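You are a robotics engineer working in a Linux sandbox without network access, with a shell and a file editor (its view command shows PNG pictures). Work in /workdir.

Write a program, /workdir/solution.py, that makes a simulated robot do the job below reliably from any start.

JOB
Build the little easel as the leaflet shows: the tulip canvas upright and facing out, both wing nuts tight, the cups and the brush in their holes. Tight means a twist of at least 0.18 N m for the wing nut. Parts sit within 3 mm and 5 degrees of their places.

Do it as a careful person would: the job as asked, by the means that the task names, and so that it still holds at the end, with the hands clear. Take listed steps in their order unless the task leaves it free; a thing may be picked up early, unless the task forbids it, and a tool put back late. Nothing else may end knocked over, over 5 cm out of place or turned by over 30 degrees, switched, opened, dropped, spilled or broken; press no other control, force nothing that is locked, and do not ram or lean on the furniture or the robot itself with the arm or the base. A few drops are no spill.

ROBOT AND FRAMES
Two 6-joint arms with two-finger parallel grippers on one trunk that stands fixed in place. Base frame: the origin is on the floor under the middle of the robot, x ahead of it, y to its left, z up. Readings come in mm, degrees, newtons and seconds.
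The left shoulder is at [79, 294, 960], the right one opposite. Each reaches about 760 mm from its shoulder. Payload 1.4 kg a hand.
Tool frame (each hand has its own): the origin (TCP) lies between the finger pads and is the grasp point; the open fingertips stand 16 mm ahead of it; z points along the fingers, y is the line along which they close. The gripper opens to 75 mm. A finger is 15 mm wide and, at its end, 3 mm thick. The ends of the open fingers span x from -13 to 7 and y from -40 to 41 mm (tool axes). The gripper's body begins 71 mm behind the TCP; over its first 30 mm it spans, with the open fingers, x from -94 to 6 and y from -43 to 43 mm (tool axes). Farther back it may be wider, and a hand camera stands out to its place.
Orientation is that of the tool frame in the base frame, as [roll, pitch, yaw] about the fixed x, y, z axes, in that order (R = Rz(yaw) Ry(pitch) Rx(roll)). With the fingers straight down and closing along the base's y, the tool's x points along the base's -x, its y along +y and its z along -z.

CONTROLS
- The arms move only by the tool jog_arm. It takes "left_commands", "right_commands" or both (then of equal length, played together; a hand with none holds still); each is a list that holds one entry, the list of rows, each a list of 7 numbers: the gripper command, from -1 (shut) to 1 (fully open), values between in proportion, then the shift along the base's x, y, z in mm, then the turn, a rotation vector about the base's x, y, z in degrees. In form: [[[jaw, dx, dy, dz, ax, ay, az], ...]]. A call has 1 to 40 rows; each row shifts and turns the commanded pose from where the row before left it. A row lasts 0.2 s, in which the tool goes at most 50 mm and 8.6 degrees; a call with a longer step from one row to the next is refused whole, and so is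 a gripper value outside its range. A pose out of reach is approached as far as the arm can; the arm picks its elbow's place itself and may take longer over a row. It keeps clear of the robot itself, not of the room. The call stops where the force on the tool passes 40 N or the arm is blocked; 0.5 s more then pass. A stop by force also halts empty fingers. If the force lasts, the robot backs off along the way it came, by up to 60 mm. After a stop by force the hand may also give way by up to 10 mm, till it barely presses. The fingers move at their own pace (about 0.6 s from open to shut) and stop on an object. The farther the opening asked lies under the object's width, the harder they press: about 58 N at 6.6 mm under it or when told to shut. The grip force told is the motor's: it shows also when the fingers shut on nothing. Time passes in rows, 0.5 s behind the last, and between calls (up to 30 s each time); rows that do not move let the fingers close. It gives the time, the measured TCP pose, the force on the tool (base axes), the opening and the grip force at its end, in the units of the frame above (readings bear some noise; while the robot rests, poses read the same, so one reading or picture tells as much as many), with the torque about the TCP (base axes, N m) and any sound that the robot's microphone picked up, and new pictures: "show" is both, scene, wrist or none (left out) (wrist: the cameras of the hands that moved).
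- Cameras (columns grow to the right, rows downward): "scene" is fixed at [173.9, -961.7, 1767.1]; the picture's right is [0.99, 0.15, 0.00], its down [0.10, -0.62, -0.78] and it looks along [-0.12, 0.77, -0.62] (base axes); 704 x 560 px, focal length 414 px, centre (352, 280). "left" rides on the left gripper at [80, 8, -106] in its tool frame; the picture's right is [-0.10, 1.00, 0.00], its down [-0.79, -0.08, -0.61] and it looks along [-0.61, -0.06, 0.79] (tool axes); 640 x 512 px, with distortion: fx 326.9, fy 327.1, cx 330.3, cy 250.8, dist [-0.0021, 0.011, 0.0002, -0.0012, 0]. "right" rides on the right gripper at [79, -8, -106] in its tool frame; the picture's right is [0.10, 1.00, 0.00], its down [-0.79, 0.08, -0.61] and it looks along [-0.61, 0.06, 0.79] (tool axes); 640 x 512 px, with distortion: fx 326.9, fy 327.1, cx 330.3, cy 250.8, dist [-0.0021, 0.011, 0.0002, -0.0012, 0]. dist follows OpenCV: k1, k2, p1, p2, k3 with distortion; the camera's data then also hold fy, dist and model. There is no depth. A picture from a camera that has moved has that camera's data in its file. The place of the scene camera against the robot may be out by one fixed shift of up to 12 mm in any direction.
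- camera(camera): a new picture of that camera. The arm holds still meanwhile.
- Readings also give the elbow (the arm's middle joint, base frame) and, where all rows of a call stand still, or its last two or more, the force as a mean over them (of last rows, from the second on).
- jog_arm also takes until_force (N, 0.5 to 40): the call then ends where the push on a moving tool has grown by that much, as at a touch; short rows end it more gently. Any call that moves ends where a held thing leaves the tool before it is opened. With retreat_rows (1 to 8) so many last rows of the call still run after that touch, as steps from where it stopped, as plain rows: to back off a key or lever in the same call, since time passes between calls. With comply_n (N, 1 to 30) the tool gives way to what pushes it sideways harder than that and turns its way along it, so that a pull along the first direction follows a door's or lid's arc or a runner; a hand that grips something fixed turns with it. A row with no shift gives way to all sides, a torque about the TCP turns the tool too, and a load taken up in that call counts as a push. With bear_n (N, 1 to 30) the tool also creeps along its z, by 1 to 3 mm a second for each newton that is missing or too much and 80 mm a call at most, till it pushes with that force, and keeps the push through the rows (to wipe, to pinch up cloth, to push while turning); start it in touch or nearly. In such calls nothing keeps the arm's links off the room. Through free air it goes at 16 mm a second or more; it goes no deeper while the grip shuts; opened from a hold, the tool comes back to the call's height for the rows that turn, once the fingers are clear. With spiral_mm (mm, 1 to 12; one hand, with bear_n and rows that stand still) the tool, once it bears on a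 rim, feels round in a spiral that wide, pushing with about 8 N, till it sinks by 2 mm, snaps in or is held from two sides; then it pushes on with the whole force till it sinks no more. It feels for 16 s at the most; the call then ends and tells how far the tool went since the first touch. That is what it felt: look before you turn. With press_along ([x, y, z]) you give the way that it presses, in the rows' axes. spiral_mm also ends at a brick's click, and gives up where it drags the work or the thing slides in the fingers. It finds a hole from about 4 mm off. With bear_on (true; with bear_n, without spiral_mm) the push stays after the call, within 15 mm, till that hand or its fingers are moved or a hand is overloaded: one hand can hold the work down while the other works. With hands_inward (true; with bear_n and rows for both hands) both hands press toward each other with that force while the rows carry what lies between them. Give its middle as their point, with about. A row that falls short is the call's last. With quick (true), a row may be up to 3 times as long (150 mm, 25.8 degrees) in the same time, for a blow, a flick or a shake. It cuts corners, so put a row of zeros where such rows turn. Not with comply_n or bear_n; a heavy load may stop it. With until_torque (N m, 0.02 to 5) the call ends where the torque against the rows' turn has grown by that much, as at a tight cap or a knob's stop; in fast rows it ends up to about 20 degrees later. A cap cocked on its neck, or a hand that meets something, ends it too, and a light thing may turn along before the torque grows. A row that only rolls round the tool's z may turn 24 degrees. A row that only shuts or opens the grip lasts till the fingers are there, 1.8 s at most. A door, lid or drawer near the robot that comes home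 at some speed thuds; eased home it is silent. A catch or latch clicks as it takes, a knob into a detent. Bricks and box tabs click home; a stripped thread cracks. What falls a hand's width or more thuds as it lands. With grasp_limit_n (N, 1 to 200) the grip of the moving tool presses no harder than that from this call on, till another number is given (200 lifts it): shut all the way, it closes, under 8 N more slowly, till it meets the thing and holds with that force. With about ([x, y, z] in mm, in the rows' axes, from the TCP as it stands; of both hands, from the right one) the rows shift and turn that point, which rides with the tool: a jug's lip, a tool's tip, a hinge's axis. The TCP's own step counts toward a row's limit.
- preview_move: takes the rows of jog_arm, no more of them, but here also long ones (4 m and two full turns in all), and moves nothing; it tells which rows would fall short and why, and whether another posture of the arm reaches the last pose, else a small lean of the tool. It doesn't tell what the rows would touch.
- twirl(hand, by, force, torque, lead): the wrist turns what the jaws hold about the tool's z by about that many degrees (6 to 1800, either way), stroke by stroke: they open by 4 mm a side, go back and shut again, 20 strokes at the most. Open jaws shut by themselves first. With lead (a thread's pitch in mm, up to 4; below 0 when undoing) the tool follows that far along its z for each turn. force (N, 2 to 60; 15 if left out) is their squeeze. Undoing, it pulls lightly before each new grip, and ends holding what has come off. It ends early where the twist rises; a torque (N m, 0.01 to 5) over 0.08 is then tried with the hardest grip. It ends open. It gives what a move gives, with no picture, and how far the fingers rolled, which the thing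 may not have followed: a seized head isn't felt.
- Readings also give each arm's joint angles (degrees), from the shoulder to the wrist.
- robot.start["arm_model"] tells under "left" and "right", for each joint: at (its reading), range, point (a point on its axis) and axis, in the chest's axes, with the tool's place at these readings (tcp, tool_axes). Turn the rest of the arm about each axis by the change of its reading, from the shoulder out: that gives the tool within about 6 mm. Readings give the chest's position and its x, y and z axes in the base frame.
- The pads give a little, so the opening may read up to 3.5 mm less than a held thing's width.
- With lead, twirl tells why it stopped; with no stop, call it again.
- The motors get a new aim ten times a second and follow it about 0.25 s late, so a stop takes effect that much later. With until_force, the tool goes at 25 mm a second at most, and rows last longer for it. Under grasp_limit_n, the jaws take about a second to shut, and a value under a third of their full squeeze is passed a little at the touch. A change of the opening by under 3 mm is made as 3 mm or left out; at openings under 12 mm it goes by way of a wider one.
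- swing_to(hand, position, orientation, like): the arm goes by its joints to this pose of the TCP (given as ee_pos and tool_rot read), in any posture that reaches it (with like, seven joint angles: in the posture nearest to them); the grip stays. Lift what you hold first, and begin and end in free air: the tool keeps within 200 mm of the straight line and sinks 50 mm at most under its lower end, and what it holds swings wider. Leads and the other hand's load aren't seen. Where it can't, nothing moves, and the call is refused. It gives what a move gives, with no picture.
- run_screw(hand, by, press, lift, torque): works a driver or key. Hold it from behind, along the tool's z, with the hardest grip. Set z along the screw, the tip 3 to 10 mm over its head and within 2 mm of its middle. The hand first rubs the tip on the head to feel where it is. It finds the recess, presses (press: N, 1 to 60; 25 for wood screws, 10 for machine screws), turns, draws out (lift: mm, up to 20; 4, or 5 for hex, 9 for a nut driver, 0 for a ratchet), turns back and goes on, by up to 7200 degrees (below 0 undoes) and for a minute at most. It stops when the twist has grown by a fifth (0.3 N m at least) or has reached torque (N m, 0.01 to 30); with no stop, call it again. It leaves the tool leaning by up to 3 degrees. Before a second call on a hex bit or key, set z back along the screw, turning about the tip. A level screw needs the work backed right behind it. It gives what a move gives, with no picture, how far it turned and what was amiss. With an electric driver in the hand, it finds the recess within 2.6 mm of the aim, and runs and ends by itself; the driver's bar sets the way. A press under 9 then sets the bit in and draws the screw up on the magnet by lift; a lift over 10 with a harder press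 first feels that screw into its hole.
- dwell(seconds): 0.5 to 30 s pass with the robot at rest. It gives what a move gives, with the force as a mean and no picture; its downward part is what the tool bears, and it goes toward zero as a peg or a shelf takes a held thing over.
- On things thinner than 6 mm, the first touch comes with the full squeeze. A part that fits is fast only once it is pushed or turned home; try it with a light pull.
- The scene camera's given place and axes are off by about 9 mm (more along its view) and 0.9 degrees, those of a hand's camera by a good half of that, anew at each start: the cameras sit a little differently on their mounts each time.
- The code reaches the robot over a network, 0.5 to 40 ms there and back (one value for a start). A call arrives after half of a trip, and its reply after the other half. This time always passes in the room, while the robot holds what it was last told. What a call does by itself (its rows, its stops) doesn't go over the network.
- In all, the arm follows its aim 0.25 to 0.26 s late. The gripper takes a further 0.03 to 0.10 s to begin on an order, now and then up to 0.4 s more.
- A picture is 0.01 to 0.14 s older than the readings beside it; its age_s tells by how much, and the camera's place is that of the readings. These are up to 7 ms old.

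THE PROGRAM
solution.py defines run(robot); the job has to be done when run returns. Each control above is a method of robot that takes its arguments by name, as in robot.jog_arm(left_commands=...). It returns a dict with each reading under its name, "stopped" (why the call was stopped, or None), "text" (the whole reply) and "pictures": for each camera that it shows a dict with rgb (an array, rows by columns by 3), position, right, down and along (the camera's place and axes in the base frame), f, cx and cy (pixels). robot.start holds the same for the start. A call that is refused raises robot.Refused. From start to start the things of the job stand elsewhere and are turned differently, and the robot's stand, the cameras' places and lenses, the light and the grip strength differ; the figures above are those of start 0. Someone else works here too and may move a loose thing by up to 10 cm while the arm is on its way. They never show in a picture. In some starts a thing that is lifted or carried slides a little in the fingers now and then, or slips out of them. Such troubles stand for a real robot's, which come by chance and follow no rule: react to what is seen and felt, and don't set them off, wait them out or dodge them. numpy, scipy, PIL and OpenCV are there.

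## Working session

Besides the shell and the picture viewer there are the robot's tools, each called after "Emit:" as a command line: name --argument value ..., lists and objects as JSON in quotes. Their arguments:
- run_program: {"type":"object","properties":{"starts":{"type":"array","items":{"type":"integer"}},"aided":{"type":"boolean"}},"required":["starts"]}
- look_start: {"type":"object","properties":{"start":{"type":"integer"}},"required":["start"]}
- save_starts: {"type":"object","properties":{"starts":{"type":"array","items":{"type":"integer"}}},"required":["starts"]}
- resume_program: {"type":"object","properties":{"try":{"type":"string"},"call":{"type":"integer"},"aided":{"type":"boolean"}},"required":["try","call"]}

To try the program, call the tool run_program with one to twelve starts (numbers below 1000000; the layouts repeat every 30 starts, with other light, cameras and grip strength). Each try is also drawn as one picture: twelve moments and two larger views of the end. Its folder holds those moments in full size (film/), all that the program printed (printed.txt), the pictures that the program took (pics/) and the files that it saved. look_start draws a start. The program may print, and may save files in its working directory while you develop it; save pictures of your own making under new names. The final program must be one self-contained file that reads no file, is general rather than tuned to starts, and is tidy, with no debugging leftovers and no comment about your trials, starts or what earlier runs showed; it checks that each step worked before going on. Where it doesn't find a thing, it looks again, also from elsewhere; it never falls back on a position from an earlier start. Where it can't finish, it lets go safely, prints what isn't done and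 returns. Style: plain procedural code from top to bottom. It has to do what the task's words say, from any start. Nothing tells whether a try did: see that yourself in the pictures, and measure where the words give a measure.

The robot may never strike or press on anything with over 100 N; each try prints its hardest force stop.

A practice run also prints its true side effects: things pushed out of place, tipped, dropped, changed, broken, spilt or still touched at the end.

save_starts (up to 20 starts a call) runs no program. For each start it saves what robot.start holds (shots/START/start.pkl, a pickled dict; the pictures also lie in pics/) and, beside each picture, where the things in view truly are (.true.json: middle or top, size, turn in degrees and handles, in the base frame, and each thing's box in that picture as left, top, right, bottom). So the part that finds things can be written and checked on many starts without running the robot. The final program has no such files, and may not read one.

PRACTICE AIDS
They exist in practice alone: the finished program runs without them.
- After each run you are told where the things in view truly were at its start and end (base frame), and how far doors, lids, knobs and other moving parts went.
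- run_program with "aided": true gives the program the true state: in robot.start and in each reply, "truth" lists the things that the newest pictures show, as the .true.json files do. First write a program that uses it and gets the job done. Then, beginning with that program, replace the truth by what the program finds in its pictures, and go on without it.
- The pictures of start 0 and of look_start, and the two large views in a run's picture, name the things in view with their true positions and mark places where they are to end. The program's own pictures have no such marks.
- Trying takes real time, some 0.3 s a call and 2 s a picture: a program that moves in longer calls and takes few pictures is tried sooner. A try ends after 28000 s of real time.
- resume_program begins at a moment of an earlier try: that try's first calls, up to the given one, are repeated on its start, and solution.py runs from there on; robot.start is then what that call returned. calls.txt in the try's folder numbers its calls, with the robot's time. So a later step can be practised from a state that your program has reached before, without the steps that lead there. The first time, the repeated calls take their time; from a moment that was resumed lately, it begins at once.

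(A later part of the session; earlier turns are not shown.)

```bash
cd /workdir && cat build.sh simall.sh lg.sh && cat src/kin.py src/devlog.py src/dev3.py src/dev4.py
```

```text
#!/bin/bash
cd /workdir/src; cat kin.py vis.py models.py parts.py devlog.py ctl.py plan.py work.py "$@" > ../solution.py
cd ..; python lint.py
#!/bin/bash
export OMP_NUM_THREADS=1; cd /workdir
echo ${1:-$(seq 0 29)} | tr ', ' '\n\n' | xargs -P2 -I{} sh -c 'timeout 400 python sim.py {} > tmp/sim_{}.txt 2>&1'
for k in $(echo ${1:-$(seq 0 29)} | tr ',' ' '); do tail -2 tmp/sim_$k.txt | sed 's/array//; s/\[the [a-z0-9 ]* is out of reach\]/!/g'; done
#!/bin/bash
for d in runs/$1*; do echo "## $d"; grep -v "fit \|calibrate\|mount\|settle\|line_up\|leans\|watch\|frame\|eased\|gripped\|'base'" $d/log.txt | cut -c1-${2:-150}; done
import contextlib
import functools
import itertools

import cv2
import numpy as np
from scipy.spatial import ConvexHull
from scipy.spatial.transform import Rotation

GAMMA = 2.2
TABLE = 740.0
UP = np.array([0.0, 0.0, 1.0])
DOWN = np.diag([-1.0, 1.0, -1.0])
SIDE = {'left': 1.0, 'right': -1.0}
OTHER = {'left': 'right', 'right': 'left'}
Q_LOW = np.array([-148.0, -88.0, 2.0, -88.0, 2.0, -118.0])
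Q_HIGH = np.array([173.0, 118.0, 175.0, 88.0, 178.0, 118.0])
STIFFNESS = np.array([1.4, 1.4, 1.4, 0.175, 0.175, 0.175])
WRIST = np.array([-44.0, 0.0, -166.3])
S = {}


# ---------------------------------------------------------------- rigid motions (mm, degrees; all take stacks)

def unit(v):
    v = np.asarray(v, float)
    return v / (np.linalg.norm(v, axis=-1, keepdims=True) + 1e-12)


def norm(v):
    return np.linalg.norm(v, axis=-1)


def rot(v):
    return Rotation.from_rotvec(np.array(v, float), degrees=True).as_matrix()


def rotvec(R):
    return Rotation.from_matrix(np.array(R)).as_rotvec(degrees=True)


def about(axis, angle):
    a = np.radians(angle)
    i, j = (axis + 1) % 3, (axis + 2) % 3
    T = np.zeros(np.shape(a) + (4, 4))
    T[..., axis, axis] = T[..., 3, 3] = 1
    T[..., i, i] = T[..., j, j] = np.cos(a)
    T[..., j, i] = np.sin(a)
    T[..., i, j] = -np.sin(a)
    return T


rx, ry, rz = (functools.partial(about, axis) for axis in range(3))


def frame(p=(0, 0, 0), R=np.eye(3)):
    T = np.zeros(np.broadcast_shapes(np.shape(p)[:-1], np.shape(R)[:-2]) + (4, 4))
    T[..., :3, :3], T[..., :3, 3], T[..., 3, 3] = R, p, 1
    return T


def shift(x=0.0, y=0.0, z=0.0):
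    return frame(np.stack(np.broadcast_arrays(x, y, z), -1))


def inv(T):
    R = np.swapaxes(T[..., :3, :3], -1, -2)
    return frame(-(R @ T[..., :3, 3:])[..., 0], R)


def apply(T, P):
    P = np.asarray(P, float)
    return P @ np.swapaxes(T[..., :3, :3], -1, -2) + (T[..., :3, 3] if P.ndim == 1 or T.ndim == 2 else T[..., None, :3, 3])


def twist(x):
    return frame(x[..., :3], rot(x[..., 3:]))


def untwist(T):
    return np.concatenate([T[..., :3, 3], rotvec(T[..., :3, :3])], -1)


def adjoint(T):
    """Turns a small shift and turn in the frame T into one in the frame that T is given in."""
    R = T[:3, :3]
    return np.block([[R, np.radians(np.cross(T[:3, 3], R.T).T)], [np.zeros((3, 3)), R]])


def gap(A, B):
    """The shift and the turn, both in the outer frame's axes, that take A to B."""
    return np.concatenate([B[..., :3, 3] - A[..., :3, 3], rotvec(B[..., :3, :3] @ np.swapaxes(A[..., :3, :3], -1, -2))], -1)


def between(A, B, count):
    d = gap(A, B) * np.arange(1, count + 1)[:, None] / count
    return frame(A[:3, 3] + d[:, :3], rot(d[:, 3:]) @ A[:3, :3])


def yaw_of(T):
    return np.degrees(np.arctan2(T[..., 1, 0], T[..., 0, 0]))


def wrap(angle, period=360.0):
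    return (angle + period / 2) % period - period / 2


# ---------------------------------------------------------------- the arms

def chain(hand, q):
    """The frames of the six joints and of the tool."""
    s = SIDE[hand]
    links = [shift(60, 300 * s, 960) @ rz(-s * q[..., 0])]
    for step in (shift(20) @ ry(q[..., 1]), shift(z=264) @ ry(q[..., 2] - 90), shift(245, 0, 60) @ ry(q[..., 3] - 90),
                 shift(z=-74) @ rx(s * (q[..., 4] - 90)), rz(s * q[..., 5]), frame([-44, 0, -166.3], DOWN)):
        links.append(links[-1] @ step)
    return links


def forward(hand, q):
    return chain(hand, q)[-1]


def joints(hand, T):
    """The joint angles for a tool pose, and how far (degrees) they stay inside their limits."""
    s = SIDE[hand]
    w = apply(T, WRIST) - [60, 300 * s, 960]
    head = np.degrees(np.arctan2(w[..., 1], w[..., 0]))
    M = (rz(-head) @ T)[..., :3, :3] @ DOWN
    pitch = np.arctan2(M[..., 0, 2], M[..., 2, 2])
    side = np.degrees(np.arcsin(np.clip(-M[..., 1, 2], -1, 1)))
    roll = np.degrees(np.arctan2(M[..., 1, 0], M[..., 1, 1]))
    r = np.hypot(w[..., 0], w[..., 1]) - 20 + 74 * np.sin(pitch)
    z = w[..., 2] + 74 * np.cos(pitch)
    d, fore = np.hypot(r, z), np.hypot(245, 60)
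    bend = np.arccos(np.clip((d * d - 264 ** 2 - fore ** 2) / (2 * 264 * fore), -1, 1))
    q2 = np.degrees(np.arctan2(r, z) - np.arctan2(fore * np.sin(bend), 264 + fore * np.cos(bend)))
    q3 = np.degrees(bend + np.arctan2(60, 245))
    q = np.stack([-s * head, q2, q3, np.degrees(pitch) + 180 - q2 - q3, 90 + s * side, s * roll], -1)
    return q, (512 - d) * 0.5


def joint_axes(hand, links):
    s = SIDE[hand]
    picks = ((2, -s), (1, 1), (1, 1), (1, 1), (0, s), (2, s))
    return np.stack([sign * link[..., :3, k] for link, (k, sign) in zip(links, picks)], -2)


def weight_torques(hand, q):
    """The torques (N m) that the arm's own weight puts on its joints."""
    links = chain(hand, q)
    at = np.stack([link[..., :3, 3] for link in links[:6]], -2)
    masses = [((at[..., j, :] + at[..., j + 1, :]) / 2, kg, j) for j, kg in ((1, 1.4), (2, 1.0), (3, 0.45))]
    moment = 0
    for centre, kg, last in masses + [(apply(links[6], [-40, 0, -100]), 0.9, 5)]:
        moment = moment + np.cross(centre[..., None, :] - at, -0.00981 * kg * UP) * (np.arange(6) <= last)[:, None]
    return (joint_axes(hand, links) * moment).sum(-1)


# An arm's errors: 6 joint offsets, 6 joint compliances, the shoulder's shift and the camera's shift and turn.
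ARM_USUAL = np.array([0] * 6 + [0, 0.02, 0.08, 0.45, 0.45, 0] + [0] * 9)
ARM_SPREAD = np.array([0.5, 0.8, 0.8, 2, 1.5, 3] + [1e-3, 0.02, 0.08, 0.2, 0.3, 1e-3] + [6, 3, 3] + [0.4, 0.4, 0.7, 0.2, 0.2, 0.15])


def true_joints(hand, q):
    errors = S['errors'][hand]
    return q + errors[:6] + errors[6:12] * weight_torques(hand, q + errors[:6])


def true_pose(hand, q):
    """Where the tool truly is when the motors read q."""
    return frame(S['errors'][hand][12:15]) @ forward(hand, true_joints(hand, q))


def solve_arm(hand, T):
    """The motors' readings that truly put the tool at T, and their slack to the limits."""
    errors = S['errors'][hand]
    q, stretch = joints(hand, frame(-errors[12:15]) @ T)
    q = q - errors[:6] - errors[6:12] * weight_torques(hand, q)
    return q, np.minimum(np.minimum(q - Q_LOW, Q_HIGH - q).min(-1), stretch)


def camera_pose(hand, q):
    return true_pose(hand, q) @ S['mount'][hand] @ twist(S['errors'][hand][15:])
import pickle, time, os
np.set_printoptions(precision=2,suppress=True,linewidth=220)
D={'n':0,'v':0,'log':None,'calls':[],'t0':time.process_time()}
def log(*a):
    if D['log'] is None: D['log']=open('log.txt','w')
    print(f"[{D['n']}]",*[round(float(x),2) if isinstance(x,(float,np.floating)) else x for x in a],file=D['log']); D['log'].flush()
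def log_call(hand,part,options):
    D['n']+=1; r=S['now']
    with open('calls.pk','ab') as f: pickle.dump(dict(n=D['n'],hand=hand,aims=part[[0,-2,-1]],rows=len(part)-1,options=options,jaw=S['jaw'][hand],now={k:v for k,v in r.items() if k!='pictures'}),f)
    if r['stopped'] or 'reach' in r['text']: log('!!',hand,r['stopped'],[l for l in r['text'].split('\n') if 'reach' in l])
def log_view(view,reply):
    D['n']+=1; view['n']=D['n']
    d={k:v for k,v in view.items() if k not in ('rgb','gx','gy','blocked')}; d['mount']=S['mount'][view['hand']]; d['truth']=D['truth']=reply.get('truth')
    with open('views.pk','ab') as f: pickle.dump(d,f)
def truth(name,hand=None):
    r=S['robot'].camera(camera=hand or 'scene'); D['n']+=1
    return [t for t in r.get('truth',[]) if t['name']==name]
def log_fit(view,name,model,result,others,delta):
    log('  fit',name,'n',result['count'],'sup',result['support'],delta)
    pts=contour(view,model,result['C'],others)[0]
    with open('fits.pk','ab') as f: pickle.dump(dict(n=view['n'],name=name,uv=project(view,apply(result['C'],pts)),C=result['C'],support=result['support']),f)
def checkpoint(**extra):
    with open('state_%d.pk'%D['n'],'wb') as f: pickle.dump(({k:v for k,v in S.items() if k not in('robot','now','views')},{k:v for k,v in S['now'].items() if k!='pictures'},extra),f)
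def restore(robot,path):
    s,now,extra=pickle.load(open(path,'rb')); S.clear(); S['pressing']=None; S.update(s); S['robot']=robot; S['now']=now; D['n']=int(path.split('_')[-1][:-3]); return extra
def log_truth(name=None):
    kinds={'base':'base','upright':'upright','peg':'peg','ledge':'canvas ledge','canvas':'tulip','clamp':'clamp','crossbar':'crossbar','washer':'washer','nut':'nut','cup':'cup','brush':'brush'}
    tr=D.get('truth') or []; b=[t for t in tr if t['name']=='easel base']
    if b: D['base']=shift(*b[0]['centre'])@shift(z=13)@rz(b[0]['yaw'])
    if 'base' not in D: return
    for t in tr:
        if name is None or kinds[name.split()[0]] in t['name']:
            p=apply(inv(D['base']),t['centre'])
            if abs(p[0])<130 and abs(p[1])<85: log('  TRUTH',t['name'],p,'yaw',wrap(t['yaw']-yaw_of(D['base'])),'tilt',t['tilt'],t['foot_top_z'])
def restore_at(robot,run,n):
    import glob
    d=glob.glob('/workdir/runs/'+run+'*')[0]; k=max(k for k in [int(f.split('_')[-1][:-3]) for f in glob.glob(d+'/state_*.pk')] if k<=n); extra=restore(robot,d+'/state_%d.pk'%k); D['n']=n
    with open(d+'/calls.pk','rb') as f:
        while f.peek(1):
            c=pickle.load(f)
            if k<c['n']<=n: S['now']=c['now']; h=c['hand']; S['aim'][h]=c['aims'][-1]; S['jaw'][h]=c['jaw']; S['goal'][h]=tool(h)
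    return extra


LIMIT = 4
def run(robot):
    import glob
    t = robot.start['time']; found = []
    for d in sorted(glob.glob('/workdir/runs/0*')):
        if os.path.exists(d + '/calls.txt') and int(d.split('/')[-1][:3]) >= 34:
            for line in open(d + '/calls.txt'):
                w = line.split()
                if w and w[0].isdigit() and abs(float(w[1]) - t) < 0.06 and os.path.exists(d + '/state_%s.pk' % w[0]): found.append((int(w[0]), d))
    n, d = max(found)
    restore(robot, d + '/state_%d.pk' % n); log('resumed', d, n)
    if 'done' not in S:
        S.update(done=len(S.pop('placed')), prepared=4, unchecked=None, keep_off=[], upset=False); S['things']['base'] = easel(S['things']['base']['pose'])
    try:
        while S['done'] < LIMIT: finish_step()
        print('done', S['done'])
    except Trouble as trouble: print('stopped', trouble)
    for hand in SIDE: look(hand)
    log_truth()


def run(robot):
    begin(robot)
    try:
        survey()
        checkpoint()
        print('surveyed', round(time.process_time() - D['t0']), S['now']['time'])
    except Trouble as trouble: print('stopped', trouble)
```

```bash
cd /workdir && (./simall.sh 5 > tmp/sim5.out 2>&1 &) ; cat src/models.py src/parts.py src/ctl.py src/plan.py
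```

```text
def mount(hand):
    """The hand camera's nominal pose in the tool frame."""
    s = SIDE[hand]
    along, right = unit([-0.6096, -0.0598 * s, 0.7905]), unit([-0.0977 * s, 0.9952, 0])
    right = unit(right - along * (right @ along))
    return frame([80, 8 * s, -106], np.array([right, np.cross(along, right), along]).T)


def finger_edges(hand, opening):
    """The fingers' outline as the hand's own camera sees it."""
    both = [[(5.4, 3.14, 14), (5.4, 7.55, -11), (5.6, 22.75, -48)], [(5.5, 0.3, 15.3), (6, 2.7, 15.3)],
            [(1.5, 0, 15.3), (-5, 0, 16.15), (-13.7, 0, 7), (-19.9, 0.1, 0), (-30.1, 0.85, -11), (-39.9, 1.5, -22)]]
    one = [[(-39.9, 1.5, -22), (-51.4, 2.2, -35)], [(3.5, 24.93, -61.6), (-14.5, 24.8, -61.7)]]
    other = [[(3.55, 24.8, -54), (3.3, 24.95, -70)], [(5, -29, -62.85), (5, -8, -62.85)]]
    return shape(2.5, *[outline((np.array(line) + [0, opening / 2, 0]) * [1, s * SIDE[hand], 1], False)
                        for s, lines in ((-1, both + one), (1, both + other)) for line in lines])


@functools.lru_cache(200)
def gripper(opening):
    """The hand as convex bodies in the tool frame."""
    levels = [(16, -5, 3), (-11, -30, 7.6), (-35, -51.5, 17.5), (-48, -66, 23), (-62, -94, 25), (-76, -94, 25)]
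    solids = []
    for s in (-1, 1):
        for pair in zip(levels, levels[1:]):
            solids.append(solid([(x, s * (opening / 2 + y), z) for z, back, thick in pair for x in (back, 5.6) for y in (0, thick)]))
    solids += block(-94, 6, -44, 44, -100, -62.5)['solids'] + block(-90, -12, -32, 32, -200, -100)['solids']
    return {'solids': solids}


@functools.lru_cache(200)
def bulky(opening, hand):
    """The hand with its camera and wrist, as it hides things from the other camera."""
    y = 8 * SIDE[hand]
    extra = block(68, 108, y - 18, y + 18, -138, -92)['solids'] + block(-12, 70, y - 14, y + 14, -136, -108)['solids']
    return {'solids': gripper(opening)['solids'] + extra + block(-130, 0, -45, 45, -290, -135)['solids'], 'margin': 1.2}


POSTS = (-55.0, 55.0)
BASE = shape(4, block(-125, 125, -80, 80, -23, 0), *[window(x - 6.25, x + 6.25, 28.75, 41.25, 0) for x in POSTS],
             ring((-45, -50, 0), 17.5), ring((45, -50, 0), 17.5), ring((103, -48, 0), 5.55))
UPRIGHT = shape(2, block(-5.7, 5.7, -5.8, 5.8, -18, 0), block(-7.7, 7.7, -23.7, 23.7, 0.2, 7.6), block(-7.8, 7.8, -7.8, 7.8, 0.2, 159.9),
                rod((0, 0, 160), (0, 0, 183), 2.7, ()), ring((0, -7.85, 22), 3.7, (0, 1, 0)), ring((0, 7.85, 22), 3.7, (0, 1, 0)))
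PEG = shape(1.2, block(-6.8, 6.8, -21.9, 0, -6.8, 6.8), rod((0, 0, 0), (0, 20, 0), 2.8, (1,)))
LEDGE = shape(3, block(-94.9, 94.9, -12, 15.1, 0.3, 25.8), block(-94.9, 94.9, -35.6, -25.4, 0.3, 25.8),
              {'solids': block(-94.9, 94.9, -35, 15, 0.3, 13)['solids']}, window(-94.9, 94.9, -25.4, -12, 13),
              *[window(x - 8.55, x + 8.55, -8.55, 8.55, 25.8) for x in POSTS])
CLAMP = shape(3, block(-71.9, 71.9, -42.6, 13.5, 0.3, 11.8), *[window(x - 8.7, x + 8.7, -8.7, 8.7, 11.8) for x in POSTS])
CROSSBAR = shape(3, block(-71.9, 71.9, -10.9, 10.9, 0.5, 11.8), *[ring((x, 0, 11.8), 3.64) for x in POSTS])
WING = np.array([(7, 2), (13, 5), (15, 13), (14, 15.7), (11, 16.5), (8, 14), (7, 10)])
NUT = shape(1, rod((0, 0, 0), (0, 0, 9.5), 6.9), ring((0, 0, 9.5), 3.14),
            *[prism([(s * x, -1.75, z) for x, z in WING], (0, 3.5, 0)) for s in (-1, 1)])
WASHER = shape(1, rod((0, 0, 0), (0, 0, 2), 10), ring((0, 0, 2), 3.4))
CUP = shape(2, rod((0, 0, 0), (0, 0, 42), 16.5), ring((0, 0, 42), 14.5))
BRUSH = shape(2, rod((0, 0, 0), (0, 0, 82), 4.8), {'solids': rod((0, 0, 82), (0, 0, 130), 4.5)['solids']})
CANVAS = shape(3, block(-75, 75, -6, 6, 0, 90))
STAND = shape(3, block(-50, 50, -21, -7, 0, 18), block(-50, 50, 7, 21, 0, 18), {'solids': block(-72, 72, -12, 12, 0, 5)['solids']})
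RACK = shape(2, block(-22, 22, -20, 20, 0, 30), block(-22, 22, -120, -20, 0, 8), block(-18, 18, -60.3, -49.7, 8, 16),
             block(-18, 18, -105.3, -94.7, 8, 16), {'solids': block(-12, 12, -142, 42, 0, 6)['solids']})
LEAFLET = shape(8, outline([(-210, 0, 1), (210, 0, 1), (210, 167, 265), (-210, 167, 265)]),
                *[{'solids': [solid([(x, y, z) for x in (-210, 210) for z in (low, low + 33) for y in (0.63 * z + 1, 193)])]}
                  for low in range(0, 264, 33)])


def grips(spots, yaws, pitches, width, lying=np.eye(4), best=0):
    """Ways to hold a part: the tool's pose in the part's frame, the width held and a cost.

    A spot is (x, y, height of the lowest fingertip corner, cost); with a pitch over 0 the hand leans to its camera's side.
    """
    found = []
    for (x, y, z, cost), yaw, pitch in itertools.product(spots, yaws, pitches):
        p = np.radians(pitch)
        z = z + 6 * np.cos(p) + max(7 * np.sin(p), -3.5 * np.sin(p))
        pose = inv(lying) @ shift(x, y, z) @ rz(yaw) @ ry(-pitch) @ frame(R=DOWN) @ inv(PAD)
        found.append({'pose': pose, 'width': width, 'cost': cost + ((pitch - best) / 45) ** 2})
    return found


def spins(turn, step, about_point=(0, 0, 0)):
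    return frame(about_point) @ turn(np.arange(0, 360, step)) @ inv(frame(about_point))


PAD = shift(-1.5, 0, 10)
PITCHES = (-32, -24, -16, -8, 0, 10, 20, 30, 38, 45, 51)
LYING = shift(z=7.8) @ ry(90)
ONLY = np.eye(4)[None]

# For each kind of part: its model, how it rests on the table, the turns that leave it the same, and the ways to hold it.
KINDS = {
    'base': dict(model=BASE, colour='wood', levels=(5, 24), weight=1.5, middle=(0, -50, -5), rest=shift(z=26), same=ONLY,
                 grips=grips([(0, -50, -10, 0)], (90, -90), PITCHES[1:], 58.5, best=15)),
    'upright': dict(model=UPRIGHT, colour='wood', levels=(3, 12), weight=0.33, middle=(0, 0, 70), rest=LYING, same=spins(rz, 180),
                    grips=grips([(z, 0, 2.5, abs(z - 70) / 80) for z in (45, 70, 95)], (0, 180), PITCHES + (42, 48), 15.6, LYING)),
    'peg': dict(model=PEG, colour='dark', levels=(4, 10), weight=0.03, middle=(0, -9, 0), rest=shift(z=7), same=spins(ry, 90),
                grips=grips([(0, -13, -4.8, 0)], (90, -90), PITCHES + (48,), 13.8)),
    'ledge': dict(model=LEDGE, colour='wood', levels=(3, 24), weight=1.3, middle=(0, -10, 12), rest=shift(), same=ONLY,
                  grips=grips([(x, -10.3, 9, abs(x) / 60) for x in (-78, -72, -35, 0, 35, 72, 78)], (0, 180), PITCHES + (48,), 50.8)),
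    'canvas': dict(model=CANVAS, colour='paper', levels=(40, 75, 88), weight=0.6, middle=(0, 0, 45), rest=shift(), same=ONLY,
                   askew=(3, 6, 8, 10), grips=grips([(x, 0, 68, abs(x) / 40) for x in (-60, -45, -30, -20, -10, 0, 10, 20, 30, 45, 60)],
                                                    (0, 180), PITCHES + (60, 70), 12)),
    'clamp': dict(model=CLAMP, colour='dark', levels=(2, 10), weight=0.62, middle=(0, -15, 6), rest=shift(), same=ONLY,
                  grips=grips([(x, -14.6, 2.5, abs(x) / 30) for x in (-25, -12, 0, 12, 25)], (0, 180), PITCHES, 56)),
    'crossbar': dict(model=CROSSBAR, colour='wood', levels=(2, 10), weight=0.25, middle=(0, 0, 6), rest=shift(), same=spins(rz, 180),
                     grips=grips([(x, 0, 2.5, abs(x) / 30) for x in (-25, -12, 0, 12, 25)], (0,), PITCHES, 22)),
    'washer': dict(model=WASHER, askew=(), colour='steel', levels=(1,), weight=0.04, middle=(0, 0, 1), rest=shift(), same=spins(rz, 10), grips=grips([(0, 0, -2.5, 0)], (0,), PITCHES[2:-2], 20, best=8)),
    'nut': dict(model=NUT, colour='brass', levels=(4, 9), weight=0.15, middle=(0, 0, 7), rest=shift(), same=spins(rz, 180), grips=grips([(0, 0, 2.5, 0)], (0,), PITCHES, 13.8, best=25)),
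    'cup': dict(model=CUP, askew=(), colour='blue', levels=(5, 38), weight=0.15, force=12, middle=(0, 0, 20), rest=shift(), same=spins(rz, 15), grips=grips([(0, 0, 25, 0)], (0,), PITCHES, 33, best=15)),
    'brush': dict(model=BRUSH, askew=(), colour='red', levels=(4,), weight=0.06, middle=(0, 0, 65), rest=shift(z=4.8) @ ry(90), same=spins(rz, 15), grips=grips([(0, 0, 55, 0)], (0,), PITCHES, 9.6, best=30)),
    'rack': dict(model=RACK, colour='wood', levels=(1, 7), rest=shift()),
    'stand': dict(model=joined((STAND, np.eye(4)), (CANVAS, shift(z=5))), sign=block(-50, 50, -21, -7, 0, 18), colour='wood',
                  levels=(3, 15), rest=shift()),
    'leaflet': dict(model=LEAFLET, colour='paper', levels=(0,), rest=shift()),
}


# ---------------------------------------------------------------- moving

class Trouble(Exception):
    """A step did not work out; the text says how."""


def reading(hand):
    now = S['now']
    return frame(now[hand + '_ee_pos'], Rotation.from_euler('xyz', now[hand + '_tool_rot'], degrees=True).as_matrix())


def angles(hand):
    return joints(hand, reading(hand))[0]


def tool(hand):
    return true_pose(hand, angles(hand))


def opening(hand):
    return S['now'][hand + '_opening']


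def send(hand, aims, width=None, **options):
    """Plays the aims (commanded poses) row by row. True if the call ran to its end."""
    jaws = np.zeros(len(aims)) + (S['jaw'][hand] if width is None else np.clip(width / 37.5 - 1, -1, 1))
    S['jaw'][hand] = jaws[-1]
    for first in range(0, len(aims), 40):
        part = np.concatenate([[S['aim'][hand]], aims[first:first + 40]])
        rows = np.column_stack([jaws[first:first + 40], gap(part[:-1], part[1:])]).tolist()
        S['now'] = S['robot'].jog_arm(**{hand + '_commands': [rows]}, **options)
        short = S['now']['stopped'] or 'out of reach' in S['now']['text']
        log_call(hand, part, options)
        S['aim'][hand] = reading(hand) if short else part[-1]
        check_hold(hand)
        if short:
            return False
    return True


def check_hold(hand):
    """Notes a part that has slipped out of the fingers as lying somewhere below them."""
    held = S['held']
    if held and held['hand'] == hand and (opening(hand) < held['width'] - 4 or 'left the tool' in str(S['now']['stopped'])):
        pose = tool(hand) @ held['pose']
        under = shift(*pose[:2, 3], TABLE) @ rz(yaw_of(pose @ inv(KINDS[held['kind']]['rest']))) @ KINDS[held['kind']]['rest']
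        S['things'][held['name']] = new_thing(held['kind'], held['source'] if norm((pose - held['source'])[:2, 3]) < 15 else under)
        S['held'], S['goal'][hand] = None, tool(hand)
        S['doubts'].add(held['name'])
        raise Trouble('the ' + held['name'] + ' slipped out of the fingers')


def new_thing(kind, pose):
    return {'kind': kind, 'model': KINDS[kind]['model'], 'pose': pose}


def in_rows(hand, path, pace):
    """Cuts a path of joint angles into commanded poses, at most pace mm and degrees apart."""
    aims = [S['aim'][hand]]
    for a, b in zip([joints(hand, aims[0])[0]] + list(path[:-1]), path):
        count = int(np.abs(b - a).max() / 9) + 1
        while True:
            poses = np.concatenate([aims[-1:], forward(hand, np.linspace(a, b, count + 1)[1:])])
            steps = gap(poses[:-1], poses[1:])
            excess = max(norm(steps[:, :3]).max() / pace[0], norm(steps[:, 3:]).max() / pace[1])
            if excess <= 1:
                break
            count = int(count * excess) + 1
        aims += list(poses[1:])
    return np.array(aims[1:])


def set_grip(hand, width, rows=3, **options):
    send(hand, np.array([S['aim'][hand]] * rows), width, **options)


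def commanded(hand):
    return joints(hand, S['aim'][hand])[0]


def leverage(hand, q, point):
    """For each joint, the shift (m) of a point of the tool and its turn, per radian."""
    links = chain(hand, q)
    axes = joint_axes(hand, links)
    at = (links[6][..., :3, :3] * np.asarray(point, float)[..., None, :]).sum(-1) + links[6][..., :3, 3]
    arms = at[..., None, :] - np.stack([link[..., :3, 3] for link in links[:6]], -2)
    return np.concatenate([np.cross(axes, arms) / 1000, axes], -1)


def stiffness(hand, T, point, way):
    """The force (N) for each mm that a point of the tool, held in line, is commanded beyond a stop."""
    J = leverage(hand, solve_arm(hand, T)[0], point)[:, :3]
    return way @ np.linalg.solve(1000 * J.T @ (np.radians(1 / STIFFNESS)[:, None] * J), way)


def beyond(hand, q, push=(0, 0, 0), point=(0, 0, 0)):
    """The command with which the soft joints reach q, bear the load, and push (N) with a point of the tool."""
    loads, held = [(point, push)], S['held']
    if held and held['hand'] == hand:
        loads.append((apply(held['pose'], KINDS[held['kind']]['middle']), UP * held['weight']))
    torque = sum((leverage(hand, q, at)[..., :3] * np.asarray(force, float)[..., None, :]).sum(-1) for at, force in loads)
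    return np.clip(q + S['lag'][hand] + torque / STIFFNESS, Q_LOW + 0.5, Q_HIGH - 0.5)


def drive(hand, poses, push=(0, 0, 0), point=(0, 0, 0), pace=(30, 6), **options):
    """Takes the tool through true poses."""
    S['goal'][hand] = poses[-1]
    return send(hand, in_rows(hand, beyond(hand, solve_arm(hand, np.asarray(poses))[0], push, point), pace), **options)


def glide(hand, T, step=12.0, **options):
    """Goes straight to T, in rows of step mm at most."""
    way = gap(S['goal'][hand], T)
    count = int(max(norm(way[:3]) / step, norm(way[3:]) / 5)) + 1
    return drive(hand, between(S['goal'][hand], T, count), **options)


def off_by(hand, T, point):
    return apply(tool(hand), point) - apply(T, point)


def settle(hand, T, point=(0, 0, 0), within=1.0, way=UP, tries=4, **options):
    """Goes to T through free air and corrects till the point is within so many mm, twice that along the way."""
    offs = []
    for attempt in range(tries):
        glide(hand, T, **options)
        off = off_by(hand, T, point)
        offs.append(off)
        if norm(off - way * (off @ way) / 2) < within:
            break
        S['lag'][hand] += 0.5 * np.clip(solve_arm(hand, T)[0] - angles(hand), -2, 2)
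    log('  settle', *offs)


# ---------------------------------------------------------------- calibration

def look(hand):
    """A picture of the hand's camera, with the camera's pose and the hand itself masked out."""
    reply = S['robot'].camera(camera=hand)
    view = make_view(reply['pictures'][hand])
    view.update(hand=hand, q=angles(hand), opening=opening(hand))
    view['pose'] = camera_pose(hand, view['q'])
    view['blocked'] = cover(view, gripper(round(view['opening'])), inv(S['mount'][hand]), 3)
    log_view(view, reply)
    return view


def misses(sights, marks):
    out = np.zeros((len(sights), 6))
    for hand in SIDE:
        own = [i for i, sight in enumerate(sights) if sight['hand'] == hand]
        if own:
            q, C, mark = (np.array([sights[i][key] for i in own]) for key in ('q', 'C', 'mark'))
            out[own] = untwist(inv(marks[mark]) @ camera_pose(hand, q) @ C)
    return out


def note_sight(view, result, mark):
    """Keeps a measured pose of something that stands still, for the arm's calibration."""
    slop = adjoint(inv(S['mount'][view['hand']] @ result['C'])) * [0.5, 0.5, 0.5, 0.12, 0.12, 0.12]
    spread = np.linalg.inv(result['info'] + np.eye(6) * 1e-3) + slop @ slop.T
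    S['sights'].append({'hand': view['hand'], 'q': view['q'], 'C': result['C'], 'mark': mark,
                        'weight': np.linalg.inv(np.linalg.cholesky(spread))})


def calibrate():
    """Adjusts both arms' errors and the places of the things seen till all sights agree."""
    sights, size = S['sights'], len(ARM_USUAL)
    weights = np.array([sight['weight'] for sight in sights])
    own = np.array([sight['mark'] for sight in sights])
    for scale in (30, 8, 4, 3):
        marks = np.array(S['marks'])
        miss = misses(sights, marks)
        J = np.zeros((len(sights), 6, 2 * size + 3 * len(marks)))
        for k in range(size):
            for hand in SIDE:
                S['errors'][hand][k] += 0.01
            change = (misses(sights, marks) - miss) / 0.01
            for i, hand in enumerate(SIDE):
                S['errors'][hand][k] -= 0.01
                J[:, :, i * size + k] = change * np.array([sight['hand'] == hand for sight in sights])[:, None]
        for k, step in enumerate(np.eye(3) * 0.01):
            J[np.arange(len(sights)), :, 2 * size + 3 * own + k] = (misses(sights, nudged(marks, step)) - miss) / 0.01
        miss = (weights @ miss[..., None])[..., 0]
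        trust = 1 / np.sqrt(1 + (norm(miss) / scale) ** 2)
        J = ((weights @ J) * trust[:, None, None]).reshape(6 * len(sights), -1)
        hold = 1 / np.concatenate([ARM_SPREAD, ARM_SPREAD, np.full(3 * len(marks), 100.0)]) ** 2
        away = np.concatenate([S['errors'][hand] - ARM_USUAL for hand in SIDE] + [np.zeros(3 * len(marks))])
        step = -np.linalg.solve(J.T @ J + np.diag(hold), J.T @ (miss * trust[:, None]).ravel() + hold * away)
        for i, hand in enumerate(SIDE):
            S['errors'][hand] += step[i * size:(i + 1) * size]
        S['marks'] = list(nudged(marks, step[2 * size:].reshape(-1, 3)))
    log('calibrate', len(sights), np.sort(norm(miss))[[len(miss) // 2, -1]], *[S['errors'][hand].round(1) for hand in SIDE])


def nudged(T, step):
    """The pose slid over the table and turned about its own origin by step (x, y, yaw)."""
    step = np.asarray(step, float)
    return frame(T[..., :3, 3] + step * [1, 1, 0], (rz(step[..., 2]) @ T)[..., :3, :3])


def begin(robot):
    S.clear()
    S.update(robot=robot, now=robot.start, sights=[], marks=[], jaw={hand: 1.0 for hand in SIDE},
             errors={hand: ARM_USUAL.copy() for hand in SIDE}, mount={hand: mount(hand) for hand in SIDE})
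    S.update(aim={hand: reading(hand) for hand in SIDE}, goal={hand: tool(hand) for hand in SIDE},
             lag={hand: np.zeros(6) for hand in SIDE}, things={}, held=None, blank={}, doubts=set(), failed=[], keep_off=[],
             table=np.array([[100, -820], [860, 840]]), prepared=0, done=0, unchecked=None, upset=False)


def find_camera(hand):
    views = []
    for width in (30, 50, 75):
        set_grip(hand, width, 4)
        views.append(look(hand))
        views[-1]['blocked'][:] = 0
    S['mount'][hand], support = find_mount(hand, views)
    S['blank'][hand] = {key: views[-1][key] for key in ('hand', 'fx', 'fy', 'cx', 'cy', 'dist')}
    S['blank'][hand]['blocked'] = cover(views[-1], gripper(75), inv(S['mount'][hand]), 3)
    log('mount', hand, untwist(inv(mount(hand)) @ S['mount'][hand]), support)


# ---------------------------------------------------------------- keeping clear

def bounds(model):
    """The model's bodies as boxes (low and high corner) in its own frame."""
    return np.array([(body['corners'].min(0), body['corners'].max(0)) for body in model['solids']])


@functools.lru_cache(200)
def hand_balls(width):
    """The hand with its camera as balls (x, y, z, radius) in the tool frame."""
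    rows = [(14.5, 1.5, -3.5, 2), (8, 2, -10, 3), (0, 2.8, -17, 3), (-10, 3.8, -25, 4), (-22, 6, -33, 3), (-35, 9, -41, 3),
            (-48, 11.5, -53, 3), (-66, 13, -80, 4)]
    balls = [(x, s * (width / 2 + r), z, r) for z, r, back, count in rows for x in np.linspace(back, 5.6 - r, count) for s in (-1, 1)]
    balls += [(x, y, -82, 21) for x in (-76, -44, -12) for y in (-27, 0, 27)]
    balls += [(-48, 0, -125, 40), (-46, 0, -160, 42), (0, 0, -122, 13), (25, 0, -122, 13), (50, 0, -122, 13)]
    return np.array(balls)


def fill(model, size=17.0):
    """Balls that cover a model."""
    balls = []
    for low, high in bounds(model):
        counts = np.ceil((high - low) / size).astype(int)
        cell = (high - low) / counts
        balls += [(*(low + cell * (np.array(i) + 0.5)), norm(cell) / 2) for i in np.ndindex(*counts)]
    return np.array(balls)


def arm_balls(hand, q, width, load=None):
    """The centres (stack, ball, xyz) and radii of the balls that make up the arm, its hand and its load."""
    links = frame(S['errors'][hand][12:15]) @ np.array(chain(hand, true_joints(hand, q)))
    own = np.vstack([hand_balls(round(width)), [*apply(S['mount'][hand], (0, 0, -11)), 14]] + ([] if load is None else [load]))
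    centres = [apply(links[6], own[:, :3]), apply(links[4], [(0, 0, 0), (52, 0, 0), (0, 0, 74)]),
               apply(links[2], [(0, 0, 0), (65, 0, 55), (125, 0, 60), (185, 0, 60)])]
    return np.concatenate(centres, -2), np.concatenate([own[:, 3], [42, 36, 45, 48, 42, 40, 40]])


def boxes_of(model, pose):
    return [(inv(pose), low, high) for low, high in bounds(model)]


def without(*names):
    return {name: thing for name, thing in S['things'].items() if name not in names}


def scenery(things):
    """Boxes for the robot's stand and for these things."""
    boxes = [(np.eye(4), np.array(low, float), np.array(high, float)) for low, high in ROBOT]
    return boxes + [box for thing in things.values() for box in boxes_of(thing['model'], thing['pose'])]


def arm_boxes(hand, q, width=75, load=None, margin=0):
    centres, radii = arm_balls(hand, q, width, load)
    return [(np.eye(4), c - r - margin, c + r + margin) for c, r in zip(centres, radii) if r > 5]


def obstacles(hand):
    """All that an arm has to keep off just now, but the table top."""
    other = OTHER[hand]
    return scenery(S['things']) + S['keep_off'] + arm_boxes(other, angles(other), opening(other), margin=25)


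def room(centres, radii, boxes, cap=40.0):
    """The least distance (at most cap) from each stack's balls to the boxes."""
    least = np.full(len(centres), cap)
    lows, highs = (centres - radii[:, None]).min(1) - cap, (centres + radii[:, None]).max(1) + cap
    for T, low, high in boxes:
        middle, half = apply(inv(T), (low + high) / 2), np.abs(T[:3, :3].T) @ (high - low) / 2
        near = np.nonzero(((middle + half > lows) & (middle - half < highs)).all(1))[0]
        if len(near):
            out = np.abs(apply(T, centres[near]) - (low + high) / 2) - (high - low) / 2
            distance = norm(np.maximum(out, 0)) + np.minimum(out.max(-1), 0) - radii
            least[near] = np.minimum(least[near], distance.min(1))
    return least


def clearance(hand, q, width, boxes, load=None, floor=TABLE):
    centres, radii = arm_balls(hand, q, width, load)
    height = centres[..., 2] - radii - floor
    return np.minimum(room(centres, radii, boxes), (height + np.where(radii < 4, 8, 0)).min(1))


def route(hand, start, goal, width, boxes, load=None):
    """Joint angles to pass on a free way from start to goal, or None. The room asked for grows away from both ends."""
    ends = np.array([start, goal])
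    tight = np.minimum(clearance(hand, ends, width, boxes, load, TABLE + 35) - 1.5, 3)
    places = true_pose(hand, ends)
    chance = np.random.default_rng(0)

    def free(path, most):
        q = np.vstack([np.linspace(a, b, int((np.abs(b - a) * LEVERS).sum() / 14) + 2) for a, b in zip([start] + path, path)])
        gone = norm(true_pose(hand, q)[:, None, :3, 3] - places[:, :3, 3])
        needed = np.minimum(most, (tight + np.where(tight < 0, 0.15, most / 150) * gone).min(1))
        return all((clearance(hand, q[some], width, boxes, load, TABLE + 35) >= needed[some]).all()
                   for some in (slice(None, None, 7), slice(None)))

    def beside(T, offset):
        return np.clip(solve_arm(hand, frame(offset) @ T)[0], Q_LOW + 4, Q_HIGH - 4)

    def ways():
        yield [goal]
        for level in np.arange(places[:, 2, 3].min() + 40, 1180, 40):
            yield [beside(T, UP * (level - T[2, 3])) for T in places if level > T[2, 3]] + [goal]
        for attempt in range(300):
            first, last = (beside(T, chance.uniform([-80, -60, 0], [30, 60, 150]) * chance.uniform(0.2, 1)) for T in places)
            middle = (first + last) / 2 + chance.normal(0, 1, 6) * [15, 15, 15, 20, 15, 20] - [0, 20, 0, 0, 0, 0]
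            yield [first, np.clip(middle, Q_LOW + 4, Q_HIGH - 4), last, goal]

    return next((path for most in (22, 12, 6) for path in ways() if free(path, most)), None)


LEVERS = np.array([7, 7, 6, 4, 3, 2])
ROBOT = [((-150, -446, 788), (172, 446, 868)), ((-60, -60, 860), (60, 60, 1800)),
         ((5, 245, 860), (115, 355, 1010)), ((5, -355, 860), (115, -245, 1010))]
```

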